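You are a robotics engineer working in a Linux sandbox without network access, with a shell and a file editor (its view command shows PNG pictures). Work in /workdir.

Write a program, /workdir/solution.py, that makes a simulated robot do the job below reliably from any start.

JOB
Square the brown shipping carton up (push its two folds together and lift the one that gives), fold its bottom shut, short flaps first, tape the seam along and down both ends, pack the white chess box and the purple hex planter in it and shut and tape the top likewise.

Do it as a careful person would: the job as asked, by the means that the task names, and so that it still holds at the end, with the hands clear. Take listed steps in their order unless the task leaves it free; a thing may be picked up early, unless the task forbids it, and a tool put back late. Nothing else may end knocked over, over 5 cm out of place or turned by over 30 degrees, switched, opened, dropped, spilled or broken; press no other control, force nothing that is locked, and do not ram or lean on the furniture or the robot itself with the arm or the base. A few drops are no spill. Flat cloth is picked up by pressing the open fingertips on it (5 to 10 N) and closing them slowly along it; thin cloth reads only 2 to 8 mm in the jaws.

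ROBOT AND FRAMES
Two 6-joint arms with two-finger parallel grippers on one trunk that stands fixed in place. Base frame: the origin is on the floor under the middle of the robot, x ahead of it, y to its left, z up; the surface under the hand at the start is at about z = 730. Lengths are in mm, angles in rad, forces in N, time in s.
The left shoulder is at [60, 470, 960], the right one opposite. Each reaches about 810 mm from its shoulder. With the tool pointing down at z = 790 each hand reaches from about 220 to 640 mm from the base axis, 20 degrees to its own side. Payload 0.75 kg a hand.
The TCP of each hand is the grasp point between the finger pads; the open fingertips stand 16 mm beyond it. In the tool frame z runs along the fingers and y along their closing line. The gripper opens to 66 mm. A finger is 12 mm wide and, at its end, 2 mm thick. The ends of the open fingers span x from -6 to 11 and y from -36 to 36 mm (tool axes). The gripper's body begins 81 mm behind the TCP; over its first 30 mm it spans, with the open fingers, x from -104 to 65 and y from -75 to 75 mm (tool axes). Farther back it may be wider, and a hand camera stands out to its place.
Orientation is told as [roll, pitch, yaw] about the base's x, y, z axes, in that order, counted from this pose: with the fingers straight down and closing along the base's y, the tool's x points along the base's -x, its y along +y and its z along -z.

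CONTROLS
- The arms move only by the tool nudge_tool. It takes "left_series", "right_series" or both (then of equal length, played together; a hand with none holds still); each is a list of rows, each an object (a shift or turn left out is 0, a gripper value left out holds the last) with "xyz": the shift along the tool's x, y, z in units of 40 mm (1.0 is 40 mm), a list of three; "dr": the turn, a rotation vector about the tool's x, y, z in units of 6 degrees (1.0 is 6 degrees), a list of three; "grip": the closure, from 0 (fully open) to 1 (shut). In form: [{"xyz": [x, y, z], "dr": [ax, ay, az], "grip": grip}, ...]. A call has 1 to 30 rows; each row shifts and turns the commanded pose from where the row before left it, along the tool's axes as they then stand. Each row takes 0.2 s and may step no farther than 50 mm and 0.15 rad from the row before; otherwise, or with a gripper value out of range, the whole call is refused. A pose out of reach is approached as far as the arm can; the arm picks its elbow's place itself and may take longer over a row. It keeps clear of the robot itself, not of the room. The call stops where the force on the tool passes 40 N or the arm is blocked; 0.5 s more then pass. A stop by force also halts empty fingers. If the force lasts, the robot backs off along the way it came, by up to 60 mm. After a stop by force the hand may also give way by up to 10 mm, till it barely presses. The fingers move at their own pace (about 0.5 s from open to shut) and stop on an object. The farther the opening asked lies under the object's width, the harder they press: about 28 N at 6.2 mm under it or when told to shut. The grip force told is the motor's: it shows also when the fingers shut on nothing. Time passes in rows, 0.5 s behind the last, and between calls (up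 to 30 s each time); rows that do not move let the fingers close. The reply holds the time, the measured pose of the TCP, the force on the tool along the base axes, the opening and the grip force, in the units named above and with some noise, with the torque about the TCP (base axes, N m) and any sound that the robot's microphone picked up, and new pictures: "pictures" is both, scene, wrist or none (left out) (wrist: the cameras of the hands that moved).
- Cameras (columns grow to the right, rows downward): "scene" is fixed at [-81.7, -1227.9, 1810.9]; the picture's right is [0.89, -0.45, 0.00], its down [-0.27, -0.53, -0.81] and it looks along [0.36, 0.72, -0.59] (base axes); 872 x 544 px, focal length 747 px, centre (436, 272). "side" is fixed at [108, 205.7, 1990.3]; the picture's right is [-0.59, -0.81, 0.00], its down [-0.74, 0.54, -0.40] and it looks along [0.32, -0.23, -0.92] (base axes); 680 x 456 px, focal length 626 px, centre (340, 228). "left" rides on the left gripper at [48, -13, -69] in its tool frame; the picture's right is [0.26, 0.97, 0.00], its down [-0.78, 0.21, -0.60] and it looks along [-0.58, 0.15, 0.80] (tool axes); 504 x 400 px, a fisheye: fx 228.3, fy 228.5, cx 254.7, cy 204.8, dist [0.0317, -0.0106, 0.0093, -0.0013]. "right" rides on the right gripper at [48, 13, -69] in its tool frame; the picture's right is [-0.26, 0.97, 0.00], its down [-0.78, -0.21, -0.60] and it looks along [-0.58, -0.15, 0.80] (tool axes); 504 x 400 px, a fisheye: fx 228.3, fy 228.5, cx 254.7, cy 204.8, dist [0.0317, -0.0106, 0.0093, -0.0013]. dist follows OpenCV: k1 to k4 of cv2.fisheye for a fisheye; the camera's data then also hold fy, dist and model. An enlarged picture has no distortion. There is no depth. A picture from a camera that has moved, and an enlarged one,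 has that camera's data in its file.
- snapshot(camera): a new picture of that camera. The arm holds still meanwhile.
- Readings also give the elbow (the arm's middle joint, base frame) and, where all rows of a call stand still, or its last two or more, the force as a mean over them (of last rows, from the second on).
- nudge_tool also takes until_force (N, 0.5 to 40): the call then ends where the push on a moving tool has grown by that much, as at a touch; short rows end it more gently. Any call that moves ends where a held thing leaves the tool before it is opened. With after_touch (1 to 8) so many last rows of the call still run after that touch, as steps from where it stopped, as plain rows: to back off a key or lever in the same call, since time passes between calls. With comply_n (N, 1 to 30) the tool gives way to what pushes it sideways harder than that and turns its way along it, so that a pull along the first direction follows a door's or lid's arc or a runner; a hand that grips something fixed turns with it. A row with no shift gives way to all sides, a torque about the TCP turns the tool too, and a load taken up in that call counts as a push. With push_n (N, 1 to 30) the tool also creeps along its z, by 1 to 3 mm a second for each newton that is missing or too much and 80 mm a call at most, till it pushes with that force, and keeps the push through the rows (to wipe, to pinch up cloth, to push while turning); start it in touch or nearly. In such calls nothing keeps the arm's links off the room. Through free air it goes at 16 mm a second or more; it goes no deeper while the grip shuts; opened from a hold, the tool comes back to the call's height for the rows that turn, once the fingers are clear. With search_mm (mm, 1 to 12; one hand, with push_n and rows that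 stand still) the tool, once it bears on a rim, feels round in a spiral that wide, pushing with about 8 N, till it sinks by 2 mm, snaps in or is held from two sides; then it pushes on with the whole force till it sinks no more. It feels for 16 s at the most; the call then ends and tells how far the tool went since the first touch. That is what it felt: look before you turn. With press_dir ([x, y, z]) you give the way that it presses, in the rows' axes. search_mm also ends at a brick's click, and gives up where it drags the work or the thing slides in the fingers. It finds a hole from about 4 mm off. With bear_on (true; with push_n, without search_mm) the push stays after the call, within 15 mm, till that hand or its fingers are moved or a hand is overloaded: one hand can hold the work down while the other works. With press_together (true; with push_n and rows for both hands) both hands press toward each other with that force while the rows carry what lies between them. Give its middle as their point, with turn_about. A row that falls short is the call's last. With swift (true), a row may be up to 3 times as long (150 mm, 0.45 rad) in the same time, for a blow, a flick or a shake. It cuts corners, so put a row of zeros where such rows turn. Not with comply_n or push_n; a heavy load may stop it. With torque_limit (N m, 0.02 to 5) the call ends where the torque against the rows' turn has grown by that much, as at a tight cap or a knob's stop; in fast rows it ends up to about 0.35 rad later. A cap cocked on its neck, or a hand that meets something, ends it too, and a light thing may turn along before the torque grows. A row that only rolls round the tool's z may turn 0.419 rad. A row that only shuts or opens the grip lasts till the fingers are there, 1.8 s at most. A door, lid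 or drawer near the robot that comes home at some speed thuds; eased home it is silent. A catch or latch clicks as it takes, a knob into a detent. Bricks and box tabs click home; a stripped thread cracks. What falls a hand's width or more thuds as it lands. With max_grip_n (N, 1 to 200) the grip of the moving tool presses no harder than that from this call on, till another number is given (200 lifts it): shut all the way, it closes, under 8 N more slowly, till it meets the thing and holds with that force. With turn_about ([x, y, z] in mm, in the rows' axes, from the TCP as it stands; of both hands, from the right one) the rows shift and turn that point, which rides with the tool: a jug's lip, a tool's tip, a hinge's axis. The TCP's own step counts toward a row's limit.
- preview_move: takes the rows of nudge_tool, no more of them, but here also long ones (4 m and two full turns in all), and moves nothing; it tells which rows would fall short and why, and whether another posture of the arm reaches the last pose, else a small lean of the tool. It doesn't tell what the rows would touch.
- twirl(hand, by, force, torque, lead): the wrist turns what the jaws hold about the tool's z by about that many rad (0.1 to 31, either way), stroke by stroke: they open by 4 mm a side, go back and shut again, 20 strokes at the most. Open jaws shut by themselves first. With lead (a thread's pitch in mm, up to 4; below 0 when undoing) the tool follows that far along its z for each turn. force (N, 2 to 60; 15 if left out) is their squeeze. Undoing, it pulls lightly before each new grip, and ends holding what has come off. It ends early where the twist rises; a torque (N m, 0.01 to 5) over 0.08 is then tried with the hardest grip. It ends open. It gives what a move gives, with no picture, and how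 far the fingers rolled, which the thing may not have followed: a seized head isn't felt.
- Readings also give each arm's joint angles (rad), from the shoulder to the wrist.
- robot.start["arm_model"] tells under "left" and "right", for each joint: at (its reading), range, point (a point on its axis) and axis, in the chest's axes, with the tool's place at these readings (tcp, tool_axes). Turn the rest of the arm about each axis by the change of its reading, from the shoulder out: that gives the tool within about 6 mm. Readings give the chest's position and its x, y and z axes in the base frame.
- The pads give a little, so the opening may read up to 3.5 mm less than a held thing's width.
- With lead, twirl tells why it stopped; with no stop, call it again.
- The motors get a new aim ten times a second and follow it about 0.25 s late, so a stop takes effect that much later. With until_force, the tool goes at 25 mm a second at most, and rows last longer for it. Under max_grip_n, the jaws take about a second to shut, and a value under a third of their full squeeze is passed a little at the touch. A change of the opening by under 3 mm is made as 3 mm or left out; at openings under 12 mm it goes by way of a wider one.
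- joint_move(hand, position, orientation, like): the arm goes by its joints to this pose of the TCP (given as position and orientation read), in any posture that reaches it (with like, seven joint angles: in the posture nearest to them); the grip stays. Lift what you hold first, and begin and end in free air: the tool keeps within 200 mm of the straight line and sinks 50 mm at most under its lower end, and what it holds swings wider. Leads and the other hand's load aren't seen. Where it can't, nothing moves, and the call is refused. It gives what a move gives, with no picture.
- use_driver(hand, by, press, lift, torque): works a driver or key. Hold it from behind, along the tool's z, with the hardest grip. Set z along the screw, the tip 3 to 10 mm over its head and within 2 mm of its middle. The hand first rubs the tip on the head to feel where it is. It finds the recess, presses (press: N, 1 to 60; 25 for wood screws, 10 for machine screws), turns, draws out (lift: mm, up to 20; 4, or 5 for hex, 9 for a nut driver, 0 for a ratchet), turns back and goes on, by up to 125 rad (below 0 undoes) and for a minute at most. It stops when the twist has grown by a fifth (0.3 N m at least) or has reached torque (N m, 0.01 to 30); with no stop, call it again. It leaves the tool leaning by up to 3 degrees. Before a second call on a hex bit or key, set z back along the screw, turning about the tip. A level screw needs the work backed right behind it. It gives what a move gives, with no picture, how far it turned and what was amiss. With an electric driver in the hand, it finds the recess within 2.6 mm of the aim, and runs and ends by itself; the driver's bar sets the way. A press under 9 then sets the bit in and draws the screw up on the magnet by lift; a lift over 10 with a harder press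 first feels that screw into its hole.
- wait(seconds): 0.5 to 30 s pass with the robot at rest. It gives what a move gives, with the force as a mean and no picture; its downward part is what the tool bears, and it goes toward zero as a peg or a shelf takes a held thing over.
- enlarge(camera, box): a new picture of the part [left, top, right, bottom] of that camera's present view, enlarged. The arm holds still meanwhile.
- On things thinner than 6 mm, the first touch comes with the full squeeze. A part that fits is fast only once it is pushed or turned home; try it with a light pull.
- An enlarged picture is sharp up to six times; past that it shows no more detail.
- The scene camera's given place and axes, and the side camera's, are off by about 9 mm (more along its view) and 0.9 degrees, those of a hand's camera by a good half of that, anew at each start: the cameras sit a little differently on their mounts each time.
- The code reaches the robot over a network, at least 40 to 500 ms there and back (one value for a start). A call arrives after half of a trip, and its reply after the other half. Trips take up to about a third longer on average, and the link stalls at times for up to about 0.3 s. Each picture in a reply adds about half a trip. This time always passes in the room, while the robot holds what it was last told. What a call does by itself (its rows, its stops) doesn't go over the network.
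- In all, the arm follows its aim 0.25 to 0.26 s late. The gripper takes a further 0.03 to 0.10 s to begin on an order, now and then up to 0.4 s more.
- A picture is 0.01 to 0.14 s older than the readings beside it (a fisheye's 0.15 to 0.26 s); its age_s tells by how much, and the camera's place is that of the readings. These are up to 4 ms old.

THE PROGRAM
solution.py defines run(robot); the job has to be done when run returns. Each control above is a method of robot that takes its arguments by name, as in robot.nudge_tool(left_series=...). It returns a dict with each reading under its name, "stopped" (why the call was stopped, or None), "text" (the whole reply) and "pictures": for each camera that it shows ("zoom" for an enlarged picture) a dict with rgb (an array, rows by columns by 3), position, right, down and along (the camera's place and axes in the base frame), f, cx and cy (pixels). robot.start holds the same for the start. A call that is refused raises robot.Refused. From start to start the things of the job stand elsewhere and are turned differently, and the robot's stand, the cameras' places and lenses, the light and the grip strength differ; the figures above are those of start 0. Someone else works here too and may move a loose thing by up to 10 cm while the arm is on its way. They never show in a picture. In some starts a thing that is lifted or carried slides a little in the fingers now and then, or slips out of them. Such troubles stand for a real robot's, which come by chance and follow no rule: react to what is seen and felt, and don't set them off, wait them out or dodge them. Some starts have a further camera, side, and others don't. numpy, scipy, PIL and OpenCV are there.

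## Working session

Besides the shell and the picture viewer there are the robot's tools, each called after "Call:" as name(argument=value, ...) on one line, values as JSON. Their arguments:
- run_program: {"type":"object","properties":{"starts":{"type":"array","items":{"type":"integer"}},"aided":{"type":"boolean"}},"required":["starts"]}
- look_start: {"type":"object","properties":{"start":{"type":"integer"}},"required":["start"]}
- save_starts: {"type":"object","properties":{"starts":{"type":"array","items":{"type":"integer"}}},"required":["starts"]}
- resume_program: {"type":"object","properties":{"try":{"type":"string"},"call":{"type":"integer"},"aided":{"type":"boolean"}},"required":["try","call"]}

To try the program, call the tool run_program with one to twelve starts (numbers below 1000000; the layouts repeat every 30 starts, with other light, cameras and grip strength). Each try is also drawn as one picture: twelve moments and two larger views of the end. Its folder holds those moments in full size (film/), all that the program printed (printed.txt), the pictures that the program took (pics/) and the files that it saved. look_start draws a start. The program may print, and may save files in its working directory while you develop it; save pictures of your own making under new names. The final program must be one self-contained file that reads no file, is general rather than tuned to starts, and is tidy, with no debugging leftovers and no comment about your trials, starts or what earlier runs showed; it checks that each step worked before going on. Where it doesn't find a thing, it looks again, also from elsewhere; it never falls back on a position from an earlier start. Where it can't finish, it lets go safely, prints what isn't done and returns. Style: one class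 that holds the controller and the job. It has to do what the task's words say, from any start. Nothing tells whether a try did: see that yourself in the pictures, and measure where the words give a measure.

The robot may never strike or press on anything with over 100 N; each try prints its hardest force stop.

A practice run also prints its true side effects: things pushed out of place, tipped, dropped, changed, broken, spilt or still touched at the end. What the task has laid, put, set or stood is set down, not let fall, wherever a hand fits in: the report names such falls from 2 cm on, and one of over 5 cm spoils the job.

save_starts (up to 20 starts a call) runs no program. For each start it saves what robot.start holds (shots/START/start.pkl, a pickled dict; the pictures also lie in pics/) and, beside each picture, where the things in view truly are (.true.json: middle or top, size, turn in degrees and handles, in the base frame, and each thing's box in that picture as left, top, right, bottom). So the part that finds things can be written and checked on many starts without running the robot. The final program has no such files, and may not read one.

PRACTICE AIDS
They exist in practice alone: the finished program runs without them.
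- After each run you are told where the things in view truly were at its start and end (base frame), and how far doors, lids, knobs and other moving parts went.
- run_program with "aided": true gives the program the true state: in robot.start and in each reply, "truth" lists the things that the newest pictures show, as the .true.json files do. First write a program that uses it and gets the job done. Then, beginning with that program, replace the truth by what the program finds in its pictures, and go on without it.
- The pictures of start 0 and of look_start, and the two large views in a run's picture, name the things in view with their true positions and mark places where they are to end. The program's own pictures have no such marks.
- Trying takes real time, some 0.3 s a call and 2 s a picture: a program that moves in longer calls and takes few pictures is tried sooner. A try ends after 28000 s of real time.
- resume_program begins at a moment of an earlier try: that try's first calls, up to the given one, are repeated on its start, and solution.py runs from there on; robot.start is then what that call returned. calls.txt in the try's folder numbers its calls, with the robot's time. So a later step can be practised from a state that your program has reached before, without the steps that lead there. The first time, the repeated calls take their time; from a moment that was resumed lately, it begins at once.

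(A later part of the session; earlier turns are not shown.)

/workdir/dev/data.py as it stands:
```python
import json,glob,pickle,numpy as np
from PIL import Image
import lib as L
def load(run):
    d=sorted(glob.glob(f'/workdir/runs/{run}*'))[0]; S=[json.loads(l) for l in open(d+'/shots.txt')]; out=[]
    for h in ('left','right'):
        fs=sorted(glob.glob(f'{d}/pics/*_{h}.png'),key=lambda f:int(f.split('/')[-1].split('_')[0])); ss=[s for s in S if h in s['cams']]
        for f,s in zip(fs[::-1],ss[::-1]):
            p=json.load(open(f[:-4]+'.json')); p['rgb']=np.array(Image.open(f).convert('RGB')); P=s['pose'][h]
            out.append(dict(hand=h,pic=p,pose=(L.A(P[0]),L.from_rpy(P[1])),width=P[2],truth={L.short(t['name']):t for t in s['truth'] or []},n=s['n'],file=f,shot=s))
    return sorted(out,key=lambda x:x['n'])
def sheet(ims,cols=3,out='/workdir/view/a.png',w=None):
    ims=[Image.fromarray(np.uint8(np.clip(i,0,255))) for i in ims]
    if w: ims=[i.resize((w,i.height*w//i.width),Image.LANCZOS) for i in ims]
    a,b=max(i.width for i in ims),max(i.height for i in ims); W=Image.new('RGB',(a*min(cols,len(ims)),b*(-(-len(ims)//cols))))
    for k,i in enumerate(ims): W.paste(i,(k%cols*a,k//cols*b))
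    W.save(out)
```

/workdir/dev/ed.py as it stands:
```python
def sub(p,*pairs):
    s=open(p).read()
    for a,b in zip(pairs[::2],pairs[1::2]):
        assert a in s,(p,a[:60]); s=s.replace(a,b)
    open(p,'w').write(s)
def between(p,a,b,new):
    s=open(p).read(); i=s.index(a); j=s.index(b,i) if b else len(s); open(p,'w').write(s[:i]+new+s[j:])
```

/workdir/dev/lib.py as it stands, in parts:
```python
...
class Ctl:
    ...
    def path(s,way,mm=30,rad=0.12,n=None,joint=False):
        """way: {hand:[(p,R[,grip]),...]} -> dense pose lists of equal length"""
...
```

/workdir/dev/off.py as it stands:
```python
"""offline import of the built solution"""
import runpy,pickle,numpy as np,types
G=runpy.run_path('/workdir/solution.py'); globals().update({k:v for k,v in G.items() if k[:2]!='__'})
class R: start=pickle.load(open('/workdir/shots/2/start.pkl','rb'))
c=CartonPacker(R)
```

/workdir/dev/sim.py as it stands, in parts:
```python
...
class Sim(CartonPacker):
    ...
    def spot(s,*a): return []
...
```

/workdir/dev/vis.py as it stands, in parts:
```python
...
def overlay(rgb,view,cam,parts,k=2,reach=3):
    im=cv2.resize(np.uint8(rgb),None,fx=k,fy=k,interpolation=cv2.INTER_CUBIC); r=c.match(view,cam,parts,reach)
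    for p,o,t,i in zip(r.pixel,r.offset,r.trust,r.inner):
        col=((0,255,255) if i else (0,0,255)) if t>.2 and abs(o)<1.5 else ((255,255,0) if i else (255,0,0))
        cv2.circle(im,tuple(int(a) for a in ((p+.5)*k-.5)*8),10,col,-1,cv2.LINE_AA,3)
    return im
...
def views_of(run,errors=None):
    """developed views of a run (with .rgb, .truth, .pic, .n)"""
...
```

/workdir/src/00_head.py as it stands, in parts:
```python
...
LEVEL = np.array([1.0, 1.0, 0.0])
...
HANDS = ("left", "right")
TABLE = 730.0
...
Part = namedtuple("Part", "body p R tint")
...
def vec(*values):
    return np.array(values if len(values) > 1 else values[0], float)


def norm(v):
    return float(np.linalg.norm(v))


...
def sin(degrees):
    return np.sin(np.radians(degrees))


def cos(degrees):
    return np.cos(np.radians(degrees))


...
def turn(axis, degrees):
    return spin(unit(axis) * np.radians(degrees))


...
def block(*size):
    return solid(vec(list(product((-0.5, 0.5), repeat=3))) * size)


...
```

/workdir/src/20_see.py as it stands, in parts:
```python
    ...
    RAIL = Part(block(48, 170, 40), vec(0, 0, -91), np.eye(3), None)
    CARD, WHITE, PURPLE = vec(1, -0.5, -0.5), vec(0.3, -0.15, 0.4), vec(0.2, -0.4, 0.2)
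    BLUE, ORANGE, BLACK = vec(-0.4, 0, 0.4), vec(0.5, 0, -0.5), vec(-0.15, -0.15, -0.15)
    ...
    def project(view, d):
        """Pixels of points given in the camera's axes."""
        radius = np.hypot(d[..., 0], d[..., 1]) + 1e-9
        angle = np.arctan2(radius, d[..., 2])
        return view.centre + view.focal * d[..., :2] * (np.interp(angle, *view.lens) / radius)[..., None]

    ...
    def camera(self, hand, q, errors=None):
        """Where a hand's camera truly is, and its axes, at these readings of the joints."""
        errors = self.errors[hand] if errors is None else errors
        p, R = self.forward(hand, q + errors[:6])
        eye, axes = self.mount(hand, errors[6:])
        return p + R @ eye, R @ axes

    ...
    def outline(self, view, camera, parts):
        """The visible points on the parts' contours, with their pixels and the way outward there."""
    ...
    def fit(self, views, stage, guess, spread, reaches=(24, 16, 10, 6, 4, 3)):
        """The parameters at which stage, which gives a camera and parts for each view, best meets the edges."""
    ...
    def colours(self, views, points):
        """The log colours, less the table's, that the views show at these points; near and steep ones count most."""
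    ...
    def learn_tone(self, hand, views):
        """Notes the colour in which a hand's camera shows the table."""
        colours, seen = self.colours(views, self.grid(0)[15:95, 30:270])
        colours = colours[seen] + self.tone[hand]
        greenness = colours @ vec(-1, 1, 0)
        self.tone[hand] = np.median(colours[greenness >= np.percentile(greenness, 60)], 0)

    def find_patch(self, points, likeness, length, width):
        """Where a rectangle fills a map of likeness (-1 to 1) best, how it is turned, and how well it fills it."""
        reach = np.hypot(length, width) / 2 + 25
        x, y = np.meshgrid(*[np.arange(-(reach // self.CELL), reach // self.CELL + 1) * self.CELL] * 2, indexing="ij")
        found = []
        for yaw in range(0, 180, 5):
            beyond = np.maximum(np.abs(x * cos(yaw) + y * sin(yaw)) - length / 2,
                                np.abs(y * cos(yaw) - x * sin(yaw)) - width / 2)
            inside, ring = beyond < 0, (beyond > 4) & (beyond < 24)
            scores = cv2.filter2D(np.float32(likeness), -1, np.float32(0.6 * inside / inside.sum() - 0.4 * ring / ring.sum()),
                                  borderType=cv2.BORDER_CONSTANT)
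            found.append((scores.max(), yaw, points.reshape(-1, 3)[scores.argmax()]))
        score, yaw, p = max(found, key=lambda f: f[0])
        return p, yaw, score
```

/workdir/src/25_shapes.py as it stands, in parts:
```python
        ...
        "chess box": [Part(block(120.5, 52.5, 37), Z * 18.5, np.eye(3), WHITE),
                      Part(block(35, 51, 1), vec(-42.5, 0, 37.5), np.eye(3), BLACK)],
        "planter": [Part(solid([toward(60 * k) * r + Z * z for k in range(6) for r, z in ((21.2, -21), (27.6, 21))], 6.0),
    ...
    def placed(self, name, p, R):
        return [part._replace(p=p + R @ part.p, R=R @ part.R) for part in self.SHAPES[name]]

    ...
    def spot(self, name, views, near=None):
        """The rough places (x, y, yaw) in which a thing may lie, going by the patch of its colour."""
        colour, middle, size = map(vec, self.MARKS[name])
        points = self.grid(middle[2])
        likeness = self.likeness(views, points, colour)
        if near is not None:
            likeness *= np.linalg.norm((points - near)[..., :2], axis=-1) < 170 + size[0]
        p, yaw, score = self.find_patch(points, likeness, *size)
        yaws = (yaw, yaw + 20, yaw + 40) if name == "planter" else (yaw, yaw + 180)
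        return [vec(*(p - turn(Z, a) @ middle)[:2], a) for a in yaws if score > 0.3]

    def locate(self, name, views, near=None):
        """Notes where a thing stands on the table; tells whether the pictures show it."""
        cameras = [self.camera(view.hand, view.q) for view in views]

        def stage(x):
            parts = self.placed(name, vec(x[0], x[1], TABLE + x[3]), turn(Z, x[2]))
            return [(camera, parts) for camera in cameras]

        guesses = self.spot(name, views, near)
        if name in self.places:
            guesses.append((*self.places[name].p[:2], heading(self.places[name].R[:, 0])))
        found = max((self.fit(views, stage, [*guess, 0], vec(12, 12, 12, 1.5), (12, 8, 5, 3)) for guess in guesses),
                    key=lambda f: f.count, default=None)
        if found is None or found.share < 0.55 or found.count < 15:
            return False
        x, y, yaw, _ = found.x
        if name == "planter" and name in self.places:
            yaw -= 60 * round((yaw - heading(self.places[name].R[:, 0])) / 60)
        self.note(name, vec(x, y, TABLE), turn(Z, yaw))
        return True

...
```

```bash
cd /workdir && tools/build && cat > /tmp/a.py <<'E'
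exec(open('/workdir/dev/vis.py').read())
ims=[]
for run in ('086_start3','086_start7'):
    V=views_of(run)
    T={}
    for v in V: T.update(v.truth)
    t=T['white chess box']; print(run,t['centre'],t['yaw'],t.get('tilt'))
    err=V[-1].shot['errors']
    V=views_of(run,err)
    for h in HANDS: c.learn_tone(h,[v for v in V[:14] if v.hand==h])
    print('tone',c.tone)
    print('spot',c.spot('chess box',V[:14]))
    P=vec(t['centre'])*LEVEL+Z*(TABLE+37)+turn(Z,t['yaw'])@vec(18,0,0)
    for s in (1,-1):
        P=vec(t['centre'])*LEVEL+Z*(TABLE+37)+turn(Z,t['yaw'])@vec(30*s,0,0)
        print(c.colours(V[:14],P[None]))
    for v in V[:7]:
        if 'white chess box' in v.truth:
            ims.append(overlay(v.rgb,v,c.camera(v.hand,v.q),c.placed('chess box',vec(t['centre'])*LEVEL+Z*TABLE,turn(Z,t['yaw'])),k=1))
sheet(ims[:12],4)
E
python /tmp/a.py
```

```text
1697 solution.py
086_start3 [612.0, 74.0, 749.0] -179.0 0
tone {'left': array([4.76, 5.  , 4.92]), 'right': array([4.89, 5.13, 5.09])}
spot [array([204., 154.,  90.]), array([204., 190., 270.])]
(array([[0.8 , 0.58, 0.68]]), array([ True]))
(array([[0.76, 0.55, 0.65]]), array([ True]))
086_start7 [558.0, 61.0, 749.0] 53.0 0
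tone {'left': array([4.69, 4.92, 4.82]), 'right': array([4.9 , 5.11, 5.02])}
spot [array([556.43,  66.21,  50.  ]), array([579.57,  93.79, 230.  ])]
(array([[0.81, 0.61, 0.72]]), array([ True]))
(array([[-0.15, -0.32, -0.13]]), array([ True]))
```

View /workdir/view/a.png

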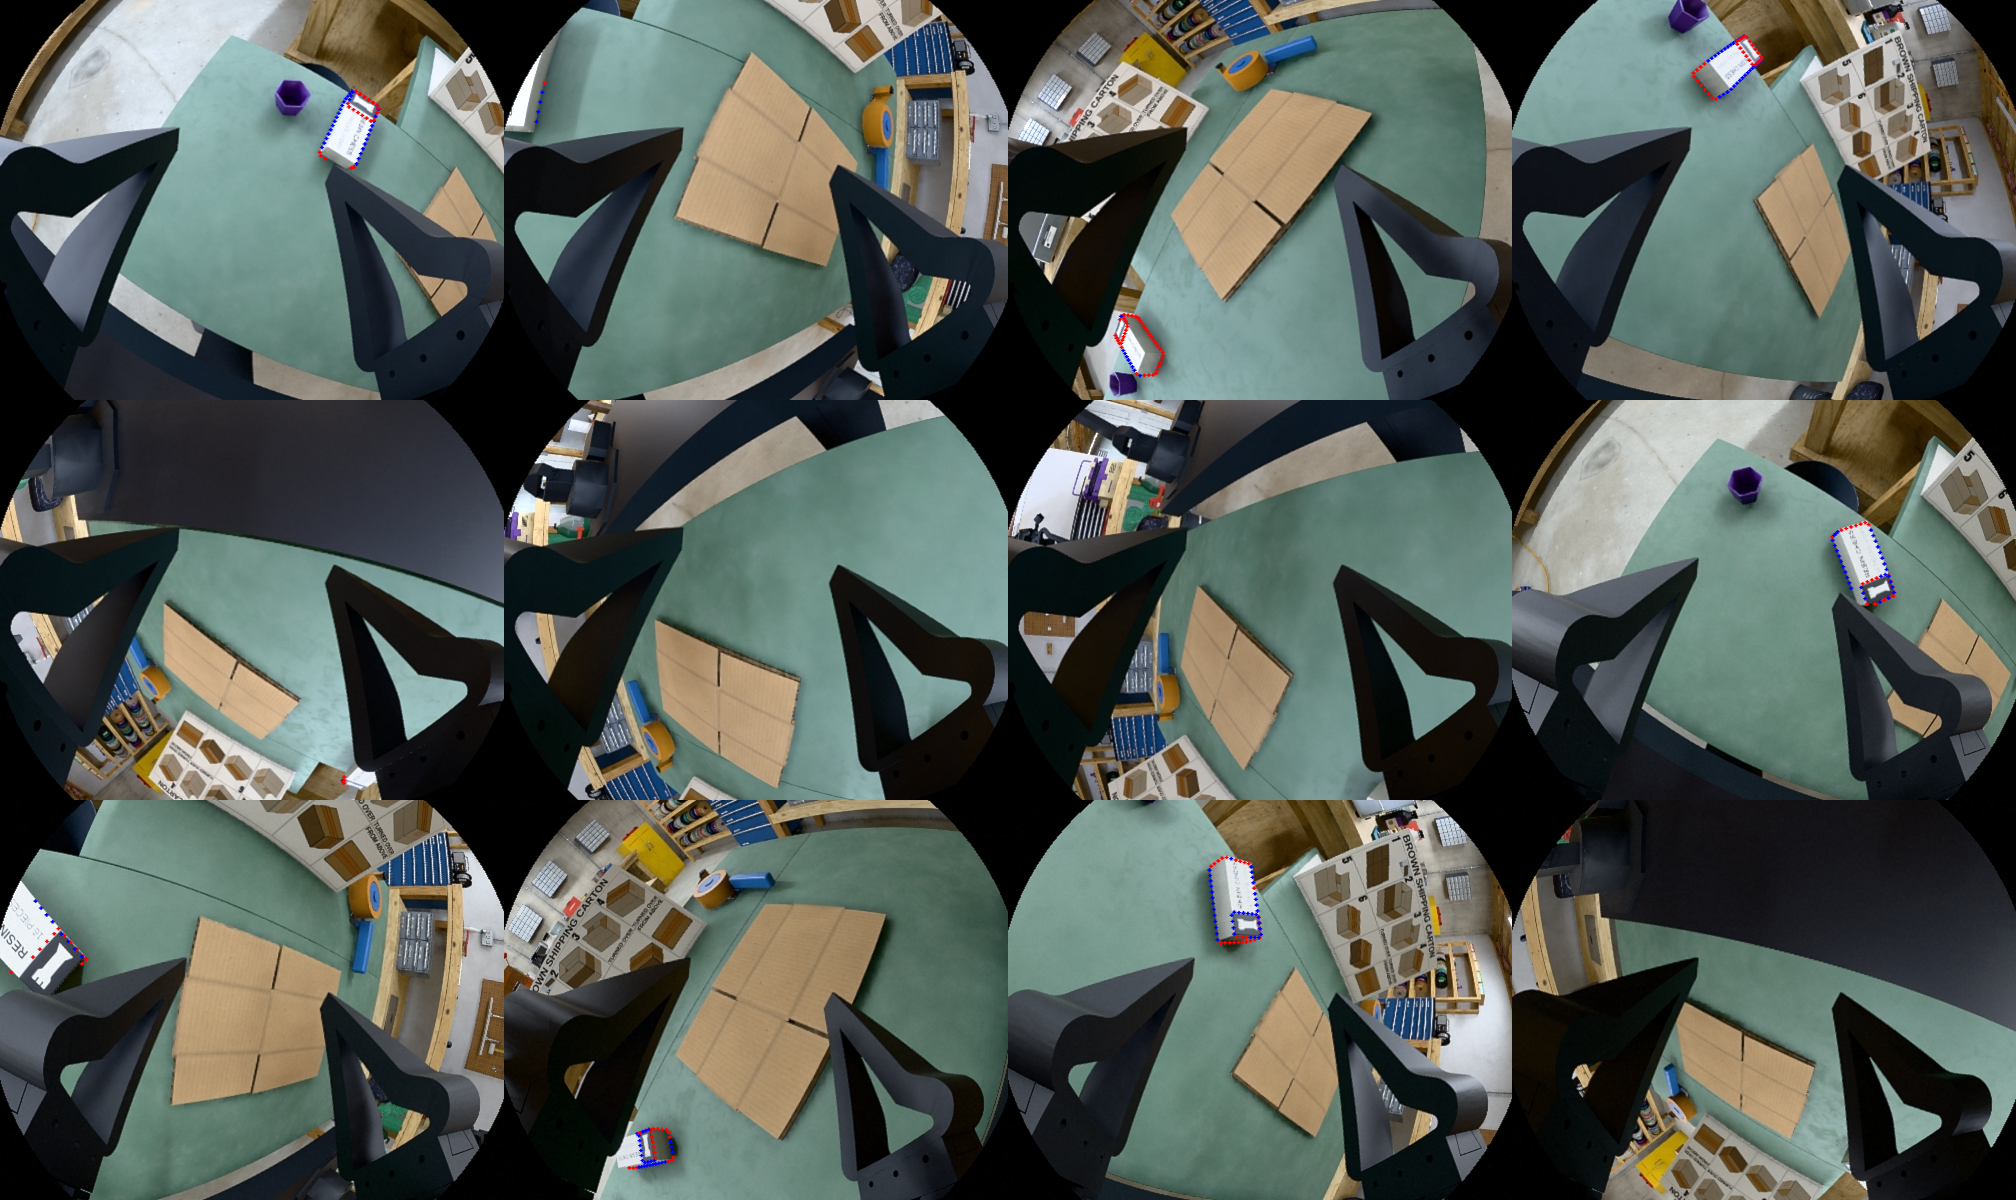

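```bash
cd /workdir && cat > /tmp/e.py <<'E'
exec(open('dev/ed.py').read())
between('src/20_see.py','    def find_patch','', '''    def find_patches(self, points, likeness, length, width):
        """The places where a rectangle fills a map of likeness (-1 to 1) well, the best first, and how it is turned there."""
        reach = np.hypot(length, width) / 2 + 25
        x, y = np.meshgrid(*[np.arange(-(reach // self.CELL), reach // self.CELL + 1) * self.CELL] * 2, indexing="ij")
        scores = []
        for yaw in range(0, 180, 5):
            beyond = np.maximum(np.abs(x * cos(yaw) + y * sin(yaw)) - length / 2,
                                np.abs(y * cos(yaw) - x * sin(yaw)) - width / 2)
            inside, ring = beyond < 0, (beyond > 4) & (beyond < 24)
            kernel = np.float32(0.6 * inside / inside.sum() - 0.4 * ring / ring.sum())
            scores.append(cv2.filter2D(np.float32(likeness), -1, kernel, borderType=cv2.BORDER_CONSTANT).ravel())
        points, yaws, scores, found = points.reshape(-1, 3), 5 * np.argmax(scores, 0), np.max(scores, 0), []
        while len(found) < 4 and scores.max() > 0.25:
            found.append((points[scores.argmax()], yaws[scores.argmax()]))
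            scores[np.linalg.norm(points - found[-1][0], axis=1) < length] = 0
        return found
''')
sub('src/25_shapes.py','''        p, yaw, score = self.find_patch(points, likeness, *size)
        yaws = (yaw, yaw + 20, yaw + 40) if name == "planter" else (yaw, yaw + 180)
        return [vec(*(p - turn(Z, a) @ middle)[:2], a) for a in yaws if score > 0.3]
''','''        return [vec(*(p - turn(Z, yaw + more) @ middle)[:2], yaw + more) for p, yaw in self.find_patches(points, likeness, *size)
                for more in ((0, 20, 40) if name == "planter" else (0, 180))]
''')
E
python /tmp/e.py && tools/build && cat > /tmp/bench.py <<'E'
exec(open('/workdir/dev/vis.py').read())
import glob,json,os
from multiprocessing import Pool
FULL={'chess box':'white chess box','planter':'purple hex planter','tape gun':'blue tape gun'}
TINTS=[vec(0.9,-0.4,0),vec(0.3,-0.15,0.4),vec(1.2,-1.0,0.2),vec(1.0,-1.2,0.5)]
def one(run):
    V=views_of(run)
    if len(V)<15: return run+' few'
    err=V[14].shot['errors']; V=views_of(run,err)
    for h in HANDS: c.tone[h]=np.zeros(3); c.learn_tone(h,[v for v in V[:14] if v.hand==h])
    T={}
    for v in V[:14]: T.update(v.truth)
    out=run; name='chess box'
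    sets=[V[:14]]+[[v] for v in V[14:] if v.hand=='left' and FULL[name] in v.truth and v.truth[FULL[name]]['centre'][2]<751 and norm((vec(v.truth[FULL[name]]['centre'])-c.camera(v.hand,v.q)[0]))<260][:7]
    for S in sets:
        t=(T if len(S)>1 else S[0].truth)[FULL[name]]; cams=[c.camera(v.hand,v.q) for v in S]
        out+=f'\n   n{S[-1].n}'
        for tint in TINTS:
            def stage(x):
                P=c.placed(name,vec(x[0],x[1],TABLE+x[3]),turn(Z,x[2])); P[0]=P[0]._replace(tint=tint)
                return [(k,P) for k in cams]
            f=c.fit(S,stage,[*t['centre'][:2],t['yaw'],0],vec(12,12,12,1.5),(12,8,5,3))
            out+=f' | {f.share:.2f}/{f.count} {(f.x[:3]-vec(*t["centre"][:2],t["yaw"])).round().astype(int)}'
    return out
runs=[os.path.basename(r) for r in sorted(glob.glob('/workdir/runs/067*')+glob.glob('/workdir/runs/086*')+glob.glob('/workdir/runs/073*'))]
with Pool(4) as p:
    for o in p.map(one,runs): print(o)
E
nproc; time python /tmp/bench.py
```

```text
1698 solution.py
2
067_start14
   n46 | 0.77/435 [-8 -1  1] | 0.76/427 [-8 -1  1] | 0.78/438 [-8 -1  1] | 0.78/441 [-8 -1  1]
   n50 | 0.80/53 [-9 -1  0] | 0.80/53 [-9 -1  0] | 0.80/53 [-9 -1  0] | 0.79/52 [-9 -1  0]
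   n59 | 0.73/48 [-8 -3  0] | 0.76/50 [-8 -3  1] | 0.77/51 [-8 -3  0] | 0.80/53 [-8 -3  0]
067_start19
   n46 | 0.74/290 [-7 -1  0] | 0.70/275 [-7 -1  0] | 0.76/297 [-7 -1  0] | 0.76/298 [-7 -1  0]
   n50 | 0.00/0 [0 0 0] | 0.00/0 [0 0 0] | 0.00/0 [0 0 0] | 0.00/0 [0 0 0]
   n60 | 0.00/0 [0 0 0] | 0.00/0 [0 0 0] | 0.00/0 [0 0 0] | 0.00/0 [0 0 0]
   n63 | 0.66/38 [-5  0  0] | 0.62/36 [-5  0  0] | 0.67/39 [-6  0  0] | 0.69/40 [-6  0  0]
   n72 | 0.64/37 [-6  0  0] | 0.62/36 [-6  0  0] | 0.64/37 [-6  0  0] | 0.64/37 [-6  0  0]
067_start4
   n46 | 0.69/202 [-5  0  1] | 0.67/196 [-5  0  1] | 0.70/205 [-5  0  1] | 0.71/209 [-5  0  1]
   n50 | 0.69/40 [-3  1  1] | 0.69/40 [-3  1  1] | 0.74/43 [-3  1  1] | 0.74/43 [-3  1  1]
   n60 | 0.67/39 [-4  0  1] | 0.66/38 [-4  0  1] | 0.71/41 [-4  1  1] | 0.74/43 [-4  1  1]
067_start7
   n46 | 0.55/230 [3 1 0] | 0.51/215 [3 1 0] | 0.57/238 [3 1 0] | 0.56/236 [3 1 0]
   n50 | 0.71/41 [3 2 0] | 0.69/40 [3 2 0] | 0.71/41 [3 2 0] | 0.71/41 [3 2 0]
067_start8
   n46 | 0.76/296 [-5  3  0] | 0.72/280 [-5  3  0] | 0.79/305 [-5  3  0] | 0.78/304 [-5  3  0]
   n50 | 0.64/37 [-7  3  0] | 0.62/36 [-7  3  0] | 0.66/38 [-7  3  0] | 0.69/40 [-7  3  0]
   n59 | 0.66/38 [-9  4  0] | 0.64/37 [-9  4  0] | 0.67/39 [-9  4  0] | 0.69/40 [-8  4  0]
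073_start15
   n46 | 0.79/154 [-10   0   0] | 0.79/154 [-10   1   0] | 0.81/157 [-10   0   0] | 0.82/160 [-10   0   0]
   n50 | 0.00/0 [0 0 0] | 0.00/0 [0 0 0] | 0.00/0 [0 0 0] | 0.00/0 [0 0 0]
   n59 | 0.00/0 [0 0 0] | 0.00/0 [0 0 0] | 0.00/0 [0 0 0] | 0.00/0 [0 0 0]
   n62 | 0.19/10 [ 0 -4 -5] | 0.17/9 [ 1 -4 -5] | 0.29/16 [ 3 -5  0] | 0.28/16 [-3 -2  1]
   n71 | 0.23/13 [4 1 0] | 0.23/13 [4 1 0] | 0.23/13 [4 1 0] | 0.23/13 [4 1 0]
   n74 | 0.68/45 [-9  1  0] | 0.67/44 [-9  1  0] | 0.70/46 [-9  1  0] | 0.70/46 [-9  1  0]
073_start2
   n46 | 0.79/195 [-3  9  1] | 0.82/203 [-3  9  1] | 0.75/187 [-3  9  1] | 0.74/183 [-3  9  1]
   n50 | 0.00/0 [0 0 0] | 0.00/0 [0 0 0] | 0.00/0 [0 0 0] | 0.00/0 [0 0 0]
   n53 | 0.00/0 [0 0 0] | 0.00/0 [0 0 0] | 0.00/0 [0 0 0] | 0.00/0 [0 0 0]
   n65 | 0.41/27 [ 8 -2  1] | 0.39/26 [ 8 -2  1] | 0.41/27 [ 8 -2  1] | 0.41/27 [ 8 -2  1]
   n77 | 0.47/31 [-6  9  0] | 0.42/28 [-6  9  1] | 0.56/37 [-6  9  1] | 0.38/25 [-5  9  0]
086_start0
   n46 | 0.69/235 [ 0 -5  0] | 0.69/235 [ 1 -5  0] | 0.69/236 [ 0 -5 -1] | 0.68/232 [ 1 -5  0]
   n50 | 0.95/21 [ 2 -4  0] | 0.82/18 [ 2 -4  0] | 0.95/21 [ 2 -4  0] | 0.95/21 [ 2 -4 -1]
   n64 | 0.80/53 [ 0 -6  0] | 0.79/52 [ 0 -6  0] | 0.82/54 [ 0 -6  0] | 0.86/57 [ 0 -6  0]
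   n74 | 0.61/33 [ 1 -1 -1] | 0.56/30 [ 1 -1 -1] | 0.65/35 [ 1 -1 -1] | 0.65/35 [ 1 -1 -1]
086_start11
   n46 | 0.77/429 [-6  4  1] | 0.74/409 [-6  4  1] | 0.78/436 [-6  4  1] | 0.78/433 [-6  4  1]
   n50 | 0.92/24 [-8  4  1] | 0.92/24 [-7  4  1] | 0.92/24 [-8  4  1] | 0.92/24 [-8  4  1]
   n64 | 0.71/47 [-6  3  1] | 0.73/48 [-6  3  1] | 0.73/48 [-6  3  1] | 0.76/50 [-6  3  1]
   n73 | 0.77/51 [-8  3  1] | 0.33/22 [-3  2 -6] | 0.77/51 [-8  3  1] | 0.77/51 [-8  3  1]
   n399 | 0.73/48 [-8  4  1] | 0.32/21 [1 4 0] | 0.73/48 [-8  4  1] | 0.74/49 [-8  4  1]
   n402 | 0.18/7 [6 5 0] | 0.16/6 [6 5 0] | 0.14/5 [0 5 1] | 0.14/5 [0 5 1]
086_start19
   n46 | 0.73/287 [-7 -1  0] | 0.71/279 [-7 -1  0] | 0.75/296 [-7 -1  0] | 0.76/298 [-7 -1  0]
   n50 | 0.00/0 [0 0 0] | 0.00/0 [0 0 0] | 0.00/0 [0 0 0] | 0.00/0 [0 0 0]
   n60 | 0.00/0 [0 0 0] | 0.00/0 [0 0 0] | 0.00/0 [0 0 0] | 0.00/0 [0 0 0]
   n63 | 0.71/41 [-7  1  0] | 0.64/37 [-6  1  0] | 0.67/39 [-7  0  0] | 0.67/39 [-7  0  0]
   n72 | 0.62/36 [-7  2  0] | 0.62/36 [-7  2  0] | 0.66/38 [-7  2  0] | 0.67/39 [-7  2  0]
   n552 | 0.70/46 [-6  0  0] | 0.65/43 [-6  0  0] | 0.74/49 [-6  0  0] | 0.73/48 [-6  0  0]
   n555 | 0.54/26 [-6 -4  0] | 0.54/26 [-6 -4  0] | 0.54/26 [-6 -4  0] | 0.54/26 [-6 -4  0]
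   n558 | 0.73/48 [-6  1  0] | 0.67/44 [-6  1  0] | 0.73/48 [-6  1  0] | 0.73/48 [-6  1  0]
086_start29
   n46 | 0.71/243 [-2  1 -1] | 0.67/230 [-2  1 -1] | 0.72/247 [-2  1 -1] | 0.71/241 [-2  1 -1]
   n50 | 0.94/17 [-3  0  0] | 0.83/15 [-3  0  0] | 1.00/18 [-3  0  0] | 1.00/18 [-3  0  0]
   n59 | 1.00/12 [ 0 -1  0] | 1.00/12 [ 0 -1  0] | 1.00/12 [-1 -1  0] | 1.00/12 [-1 -1  0]
   n62 | 0.66/38 [-3  0  0] | 0.66/38 [-3  0  0] | 0.66/38 [-3  0  0] | 0.66/38 [-3  0  0]
   n72 | 0.66/38 [-2 -1  0] | 0.66/38 [-2 -1  0] | 0.66/38 [-2 -1  0] | 0.66/38 [-2 -1  0]
   n424 | 0.55/28 [-2 -4 -1] | 0.55/28 [-2 -4 -1] | 0.62/31 [-2  1 -1] | 0.66/33 [-2  1 -1]
   n427 | 0.71/47 [-3  0 -1] | 0.62/41 [-3  0 -1] | 0.73/48 [-3  0 -1] | 0.73/48 [-3  0 -1]
   n430 | 0.60/30 [-2  1  0] | 0.62/31 [-2  0  0] | 0.61/30 [-2  1  0] | 0.63/31 [-2  1  0]
086_start3
   n46 | 0.45/170 [5 1 0] | 0.39/147 [5 1 0] | 0.50/187 [4 1 0] | 0.46/172 [5 1 0]
   n54 | 1.00/5 [ 0  1 -1] | 1.00/5 [0 1 0] | 1.00/5 [ 0  1 -1] | 1.00/5 [0 1 0]
086_start7
   n46 | 0.54/229 [2 2 0] | 0.52/219 [1 0 0] | 0.56/237 [2 1 0] | 0.56/236 [2 1 0]
   n54 | 0.71/17 [-1 -1  0] | 0.62/15 [-1 -1  0] | 0.38/8 [-2  1 -7] | 0.71/17 [ 0 -2  0]
real	0m22.020s
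user	0m37.774s
sys	0m4.061s
```

```bash
cd /workdir && cat > /tmp/a.py <<'E'
exec(open('/workdir/dev/vis.py').read())
ims=[]
name='chess box'; F='white chess box'
for run,ns in (('086_start11',(64,399,402)),('086_start19',(555,63)),('086_start29',(424,430)),('086_start0',(74,)),('086_start7',(54,))):
    for v in views_of(run):
        if v.n in ns:
            c.errors={k:vec(x) for k,x in v.shot['errors'].items()}
            t=v.truth[F]; cam=c.camera(v.hand,v.q)
            def stage(x):
                P=c.placed(name,vec(x[0],x[1],TABLE+x[3]),turn(Z,x[2])); P[0]=P[0]._replace(tint=vec(1.2,-1,0.2))
                return [(cam,P)]
            f=c.fit([v],stage,[*t['centre'][:2],t['yaw'],0],vec(12,12,12,1.5),(12,8,5,3))
            im=overlay(v.rgb,v,cam,stage(f.x)[0][1],k=2)
            u=(c.project(v,(vec(t['centre'])-cam[0])@cam[1])*2).astype(int)
            im=np.pad(im,((300,300),(300,300),(0,0)))[u[1]+300-220:u[1]+300+220,u[0]+300-260:u[0]+300+260]
            ims.append(im)
sheet(ims,3)
E
python /tmp/a.py
```

```text
(no output)
```

View /workdir/view/a.png

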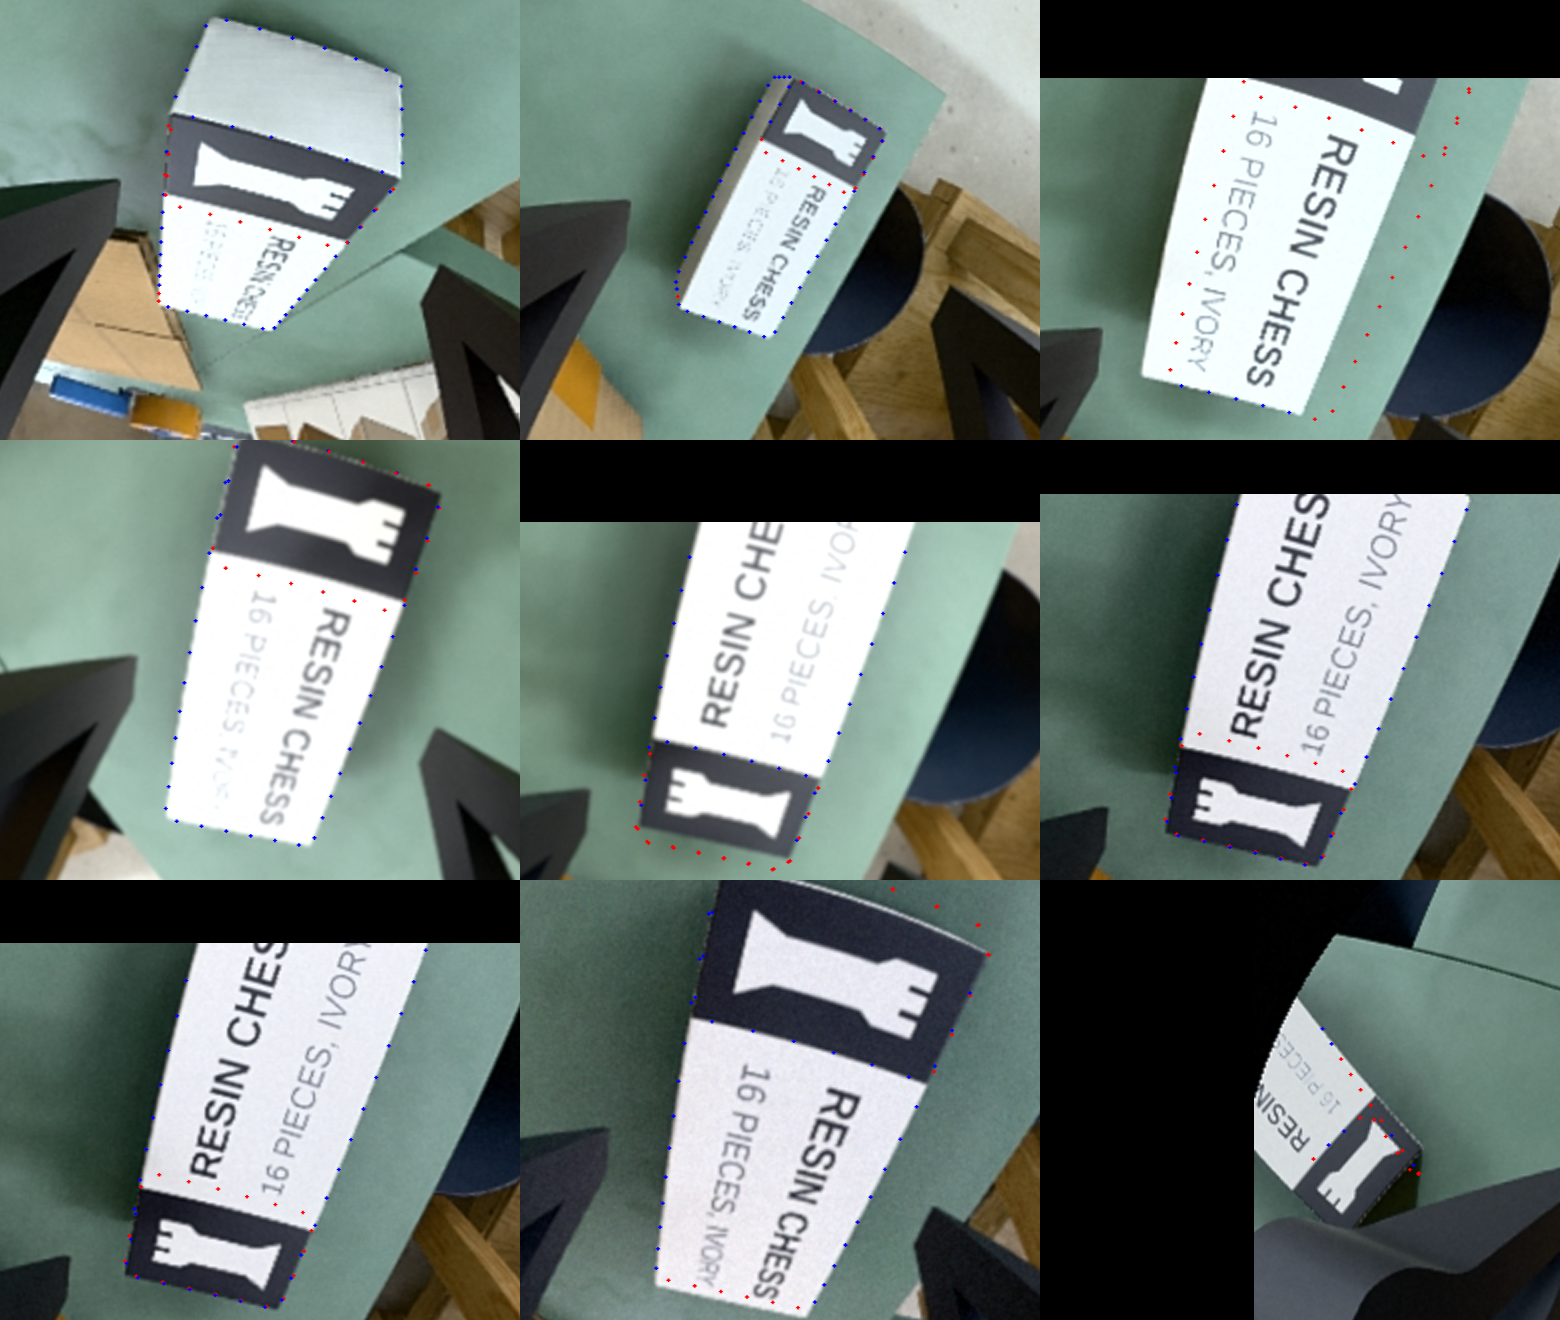

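```bash
cd /workdir && cat > /tmp/a.py <<'E'
exec(open('/workdir/dev/vis.py').read())
name='chess box'; F='white chess box'
for run,ns in (('086_start11',(64,399)),('086_start19',(555,558)),('086_start29',(424,427,430)),('086_start0',(64,74))):
    for v in views_of(run):
        if v.n in ns:
            c.errors={k:vec(x) for k,x in v.shot['errors'].items()}
            t=v.truth[F]; cam=c.camera(v.hand,v.q); out=f'{run} {v.n}'
            for L_ in (29,30,31,32,33):
                SH=[Part(block(120.5, 52.5, 37), Z * 18.5, np.eye(3), vec(1.2,-1.5,.5)),Part(block(L_, 52, 1), vec(-60+L_/2, 0, 37), np.eye(3), c.BLACK)]
                def stage(x):
                    R=turn(Z,x[2]); p=vec(x[0],x[1],TABLE+x[3])
                    return [(cam,[part._replace(p=p + R @ part.p, R=R @ part.R) for part in SH])]
                f=c.fit([v],stage,[*t['centre'][:2],t['yaw'],0],vec(12,12,12,1.5),(24,16,10,6,4,3))
                out+=f' | {f.share:.2f}/{f.count} {(f.x-vec(*t["centre"][:2],t["yaw"],0)).round().astype(int)}'
            print(out)
E
python /tmp/a.py
```

```text
086_start11 64 | 0.84/54 [-6  3  1  1] | 0.84/54 [-6  3  1  1] | 0.84/54 [-6  3  1  1] | 0.85/56 [-6  3  1  1] | 0.79/52 [-6  3  1  1]
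086_start11 399 | 0.92/59 [-8  4  1  0] | 0.92/59 [-8  4  1  1] | 0.91/58 [-8  4  1  1] | 0.91/60 [-8  4  1  1] | 0.83/55 [-8  4  1  1]
086_start19 555 | 0.83/38 [-6  2  0  0] | 0.83/38 [-6  1  0  0] | 0.72/33 [-6  0  0  0] | 0.62/30 [-6 -1  0  0] | 0.60/29 [-6 -2  0  0]
086_start19 558 | 0.94/60 [-6  1  0  0] | 0.92/59 [-6  0  0  0] | 0.89/57 [-6  0  0  0] | 0.82/54 [-6  1  0  0] | 0.82/54 [-6  1  0  0]
086_start29 424 | 0.88/42 [-2  2  0  1] | 0.81/39 [-2  1  0  1] | 0.79/38 [-2  0 -1  1] | 0.76/38 [-2  1 -1  1] | 0.74/37 [-2  1 -1  1]
086_start29 427 | 0.94/60 [-3  0 -1  0] | 0.92/59 [-3  0 -1  0] | 0.90/57 [-3  0 -1  0] | 0.89/59 [-3  0 -1  0] | 0.85/56 [-3  0 -1  0]
086_start29 430 | 0.89/42 [-2  1  0  1] | 0.90/43 [-2  0  0  1] | 0.83/40 [-2  0  0  0] | 0.76/38 [-2  0  0  1] | 0.78/39 [-2  0  0  1]
086_start0 64 | 0.81/52 [ 0 -6  0  1] | 0.91/58 [ 0 -6  0  1] | 0.91/58 [ 0 -6  0  1] | 0.80/53 [ 0 -6  0  1] | 0.80/53 [ 0 -6  0  1]
086_start0 74 | 0.86/55 [ 1 -5 -1  1] | 0.94/60 [ 1 -5 -1  1] | 0.95/61 [ 1 -5 -1  1] | 0.82/54 [ 1 -5 -1  1] | 0.86/57 [ 1 -5 -1  1]
```

```bash
cd /workdir && cat > /tmp/e.py <<'E'
exec(open('dev/ed.py').read())
sub('src/25_shapes.py','Part(block(35, 51, 1), vec(-42.5, 0, 37.5), np.eye(3), BLACK)','Part(block(30, 52, 1), vec(-45, 0, 37), np.eye(3), BLACK)',
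 'vec(12, 12, 12, 1.5), (12, 8, 5, 3))','vec(12, 12, 12, 1.5), (20, 12, 8, 5, 3))')
sub('/tmp/bench.py','TINTS=[vec(0.9,-0.4,0),vec(0.3,-0.15,0.4),vec(1.2,-1.0,0.2),vec(1.0,-1.2,0.5)]','TINTS=[vec(1.2,-1.5,.5),vec(0.8,-1.9,1.2),vec(.8,-1.5,1),vec(.8,-1.3,.9)]','(12,8,5,3)','(20,12,8,5,3)',"[:7]","[:8]","out+=f'\\n   n{S[-1].n}'","out+=f'\\n   n{S[-1].n}'; o0=len(out)",'Pool(4)','Pool(2)',
 "{(f.x[:3]-vec(*t[\"centre\"][:2],t[\"yaw\"])).round().astype(int)}","", "    return out\n","    return '\\n'.join(l for l in out.split('\\n') if '0.00/0' not in l)\n")
E
python /tmp/e.py; tools/build; python /tmp/bench.py | paste - - | cut -c1-150
```

```text
1698 solution.py
067_start14	   n46 | 0.87/495  | 0.88/501  | 0.86/488  | 0.86/486 
   n50 | 0.86/55  | 0.86/55  | 0.86/55  | 0.88/56 	   n59 | 0.89/57  | 0.91/58  | 0.89/57  | 0.86/55 
067_start19	   n46 | 0.83/323  | 0.84/326  | 0.81/315  | 0.81/314 
   n63 | 0.84/47  | 0.89/50  | 0.84/47  | 0.82/46 	   n72 | 0.91/51  | 0.95/53  | 0.84/47  | 0.79/44 
067_start4	   n46 | 0.80/227  | 0.79/225  | 0.78/221  | 0.79/224 
   n50 | 0.91/51  | 0.98/55  | 0.91/51  | 0.89/50 	   n60 | 0.84/47  | 0.98/55  | 0.82/46  | 0.80/45 
067_start7	   n46 | 0.66/268  | 0.65/267  | 0.63/259  | 0.63/256 
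   n50 | 0.82/46  | 0.93/52  | 0.84/47  | 0.84/47 	067_start8
   n46 | 0.85/332  | 0.85/332  | 0.81/314  | 0.81/315 	   n50 | 0.79/44  | 0.96/54  | 0.80/45  | 0.84/47 
   n59 | 0.86/48  | 0.95/53  | 0.86/48  | 0.80/45 	073_start15
   n46 | 0.90/174  | 0.96/185  | 0.90/174  | 0.89/171 	   n62 | 0.86/48  | 0.95/53  | 0.84/47  | 0.79/44 
   n71 | 0.89/50  | 1.00/56  | 0.88/49  | 0.82/46 	   n74 | 0.92/59  | 0.94/60  | 0.86/55  | 0.80/51 
073_start2	   n46 | 0.84/208  | 0.83/207  | 0.82/205  | 0.88/218 
   n65 | 0.92/59  | 0.92/59  | 0.89/57  | 0.89/57 	   n77 | 0.95/61  | 0.94/60  | 0.94/60  | 0.94/60 
086_start0	   n46 | 0.76/265  | 0.76/266  | 0.76/266  | 0.76/266 
   n50 | 0.90/19  | 1.00/21  | 0.90/19  | 0.90/19 	   n64 | 0.91/58  | 0.92/59  | 0.91/58  | 0.89/57 
   n74 | 0.95/61  | 0.91/58  | 0.89/57  | 0.88/56 	086_start11
   n46 | 0.85/480  | 0.92/519  | 0.85/484  | 0.85/482 	   n50 | 0.92/23  | 1.00/25  | 0.92/23  | 0.92/23 
   n64 | 0.84/54  | 0.95/61  | 0.91/58  | 0.91/58 	   n73 | 0.92/59  | 0.97/62  | 0.91/58  | 0.91/58 
   n399 | 0.92/59  | 0.95/61  | 0.86/55  | 0.83/53 	   n402 | 1.00/32  | 1.00/32  | 0.97/31  | 0.97/31 
086_start19	   n46 | 0.82/322  | 0.84/330  | 0.79/311  | 0.79/308 
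   n63 | 0.80/45  | 0.89/50  | 0.79/44  | 0.75/42 	   n72 | 0.89/50  | 0.95/53  | 0.88/49  | 0.80/45 
   n552 | 0.94/60  | 0.95/61  | 0.81/52  | 0.80/51 	   n555 | 0.83/38  | 0.93/43  | 0.78/36  | 0.74/34 
   n558 | 0.92/59  | 0.97/62  | 0.81/52  | 0.81/52 	   n561 | 0.85/39  | 0.93/43  | 0.78/36  | 0.74/34 
086_start29	   n46 | 0.80/278  | 0.82/286  | 0.77/268  | 0.77/267 
   n50 | 1.00/18  | 1.00/18  | 1.00/18  | 0.94/17 	   n59 | 1.00/12  | 1.00/12  | 1.00/12  | 1.00/12 
   n62 | 0.79/44  | 1.00/56  | 0.79/44  | 0.79/44 	   n72 | 0.86/48  | 1.00/56  | 0.79/44  | 0.79/44 
   n424 | 0.81/39  | 0.94/45  | 0.81/39  | 0.79/38 	   n427 | 0.94/60  | 0.91/58  | 0.80/51  | 0.77/49 
   n430 | 0.90/43  | 0.96/46  | 0.90/43  | 0.79/38 	086_start3
   n46 | 0.48/180  | 0.39/145  | 0.43/160  | 0.44/164 	   n54 | 1.00/5  | 0.80/4  | 1.00/5  | 1.00/5 
086_start7	   n46 | 0.64/261  | 0.65/264  | 0.61/252  | 0.61/249 
   n54 | 0.81/17  | 0.86/18  | 0.81/17  | 0.81/17 	
```

```bash
cd /workdir && sed -i 's/vec(0.3, -0.15, 0.4)/vec(0.8, -1.9, 1.2)/' src/20_see.py && tools/build && cat > /tmp/a.py <<'E'
exec(open('/workdir/dev/vis.py').read())
name='chess box'; F='white chess box'
for run in ('086_start3','086_start7'):
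    V=views_of(run); err=V[14].shot['errors']; V=views_of(run,err); print(c.errors)
    for h in HANDS: c.tone[h]=np.zeros(3); c.learn_tone(h,[v for v in V[:14] if v.hand==h])
    T={}
    for v in V[:14]: T.update(v.truth)
    t=T[F]; cams=[c.camera(v.hand,v.q) for v in V[:14]]
    def stage(x):
        P=c.placed(name,vec(x[0],x[1],TABLE+x[3]),turn(Z,x[2])); return [(k,P) for k in cams]
    f=c.fit(V[:14],stage,[*t['centre'][:2],t['yaw'],0],vec(12,12,12,1.5),(20,12,8,5,3)); print(f.x,f.shares)
    print([ (g.round()) for g in c.spot(name,V[:14])])
    if run=='086_start3':
        ims=[]
        for v,cam in zip(V[:14],cams):
            if len(c.outline(v,cam,stage(f.x)[0][1]).pixel)>5:
                im=overlay(v.rgb,v,cam,stage(f.x)[0][1],k=3)
                u=(c.project(v,(vec(t['centre'])-cam[0])@cam[1])*3).astype(int)
                ims.append(np.pad(im,((300,300),(300,300),(0,0)))[u[1]+300-170:u[1]+300+170,u[0]+300-190:u[0]+300+190])
        sheet(ims,4)
E
python /tmp/a.py
```

```text
1698 solution.py
{'left': array([ 0.02,  0.01, -0.  , -0.06, -0.01, -0.01, -7.57,  0.88, -0.33, -0.02,  0.01,  0.01]), 'right': array([-0.01,  0.  , -0.01,  0.04,  0.01, -0.01,  0.86, -3.09, -1.47,  0.  ,  0.  ,  0.01])}
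[ 615.06   74.4  -179.28    0.68] [0.87 1.   0.45 0.74 0.71 1.   1.   1.   0.23 0.26 0.48 0.23 1.   0.31]
[array([204., 154.,  90.]), array([204., 190., 270.]), array([578.,  76.,   0.]), array([614.,  76., 180.]), array([ 820., -398.,   90.]), array([ 820., -362.,  270.]), array([808., -98.,  90.]), array([808., -62., 270.])]
{'left': array([-0.  , -0.  ,  0.01, -0.  , -0.01, -0.03,  6.31, -1.72, -2.25,  0.01,  0.  , -0.  ]), 'right': array([ 0.01,  0.01, -0.01, -0.01, -0.  , -0.12,  2.09,  2.54, -2.26, -0.  ,  0.  ,  0.01])}
[560.31  62.86  52.96   0.68] [0.94 0.93 0.77 0.83 1.   1.   1.   1.   0.47 0.61 0.94 0.44 1.   0.58]
[array([556.,  66.,  50.]), array([580.,  94., 230.]), array([ 818., -480.,    0.]), array([ 854., -480.,  180.]), array([ 772., -134.,   90.]), array([772., -98., 270.]), array([ 772., -226.,   90.]), array([ 772., -190.,  270.])]
```

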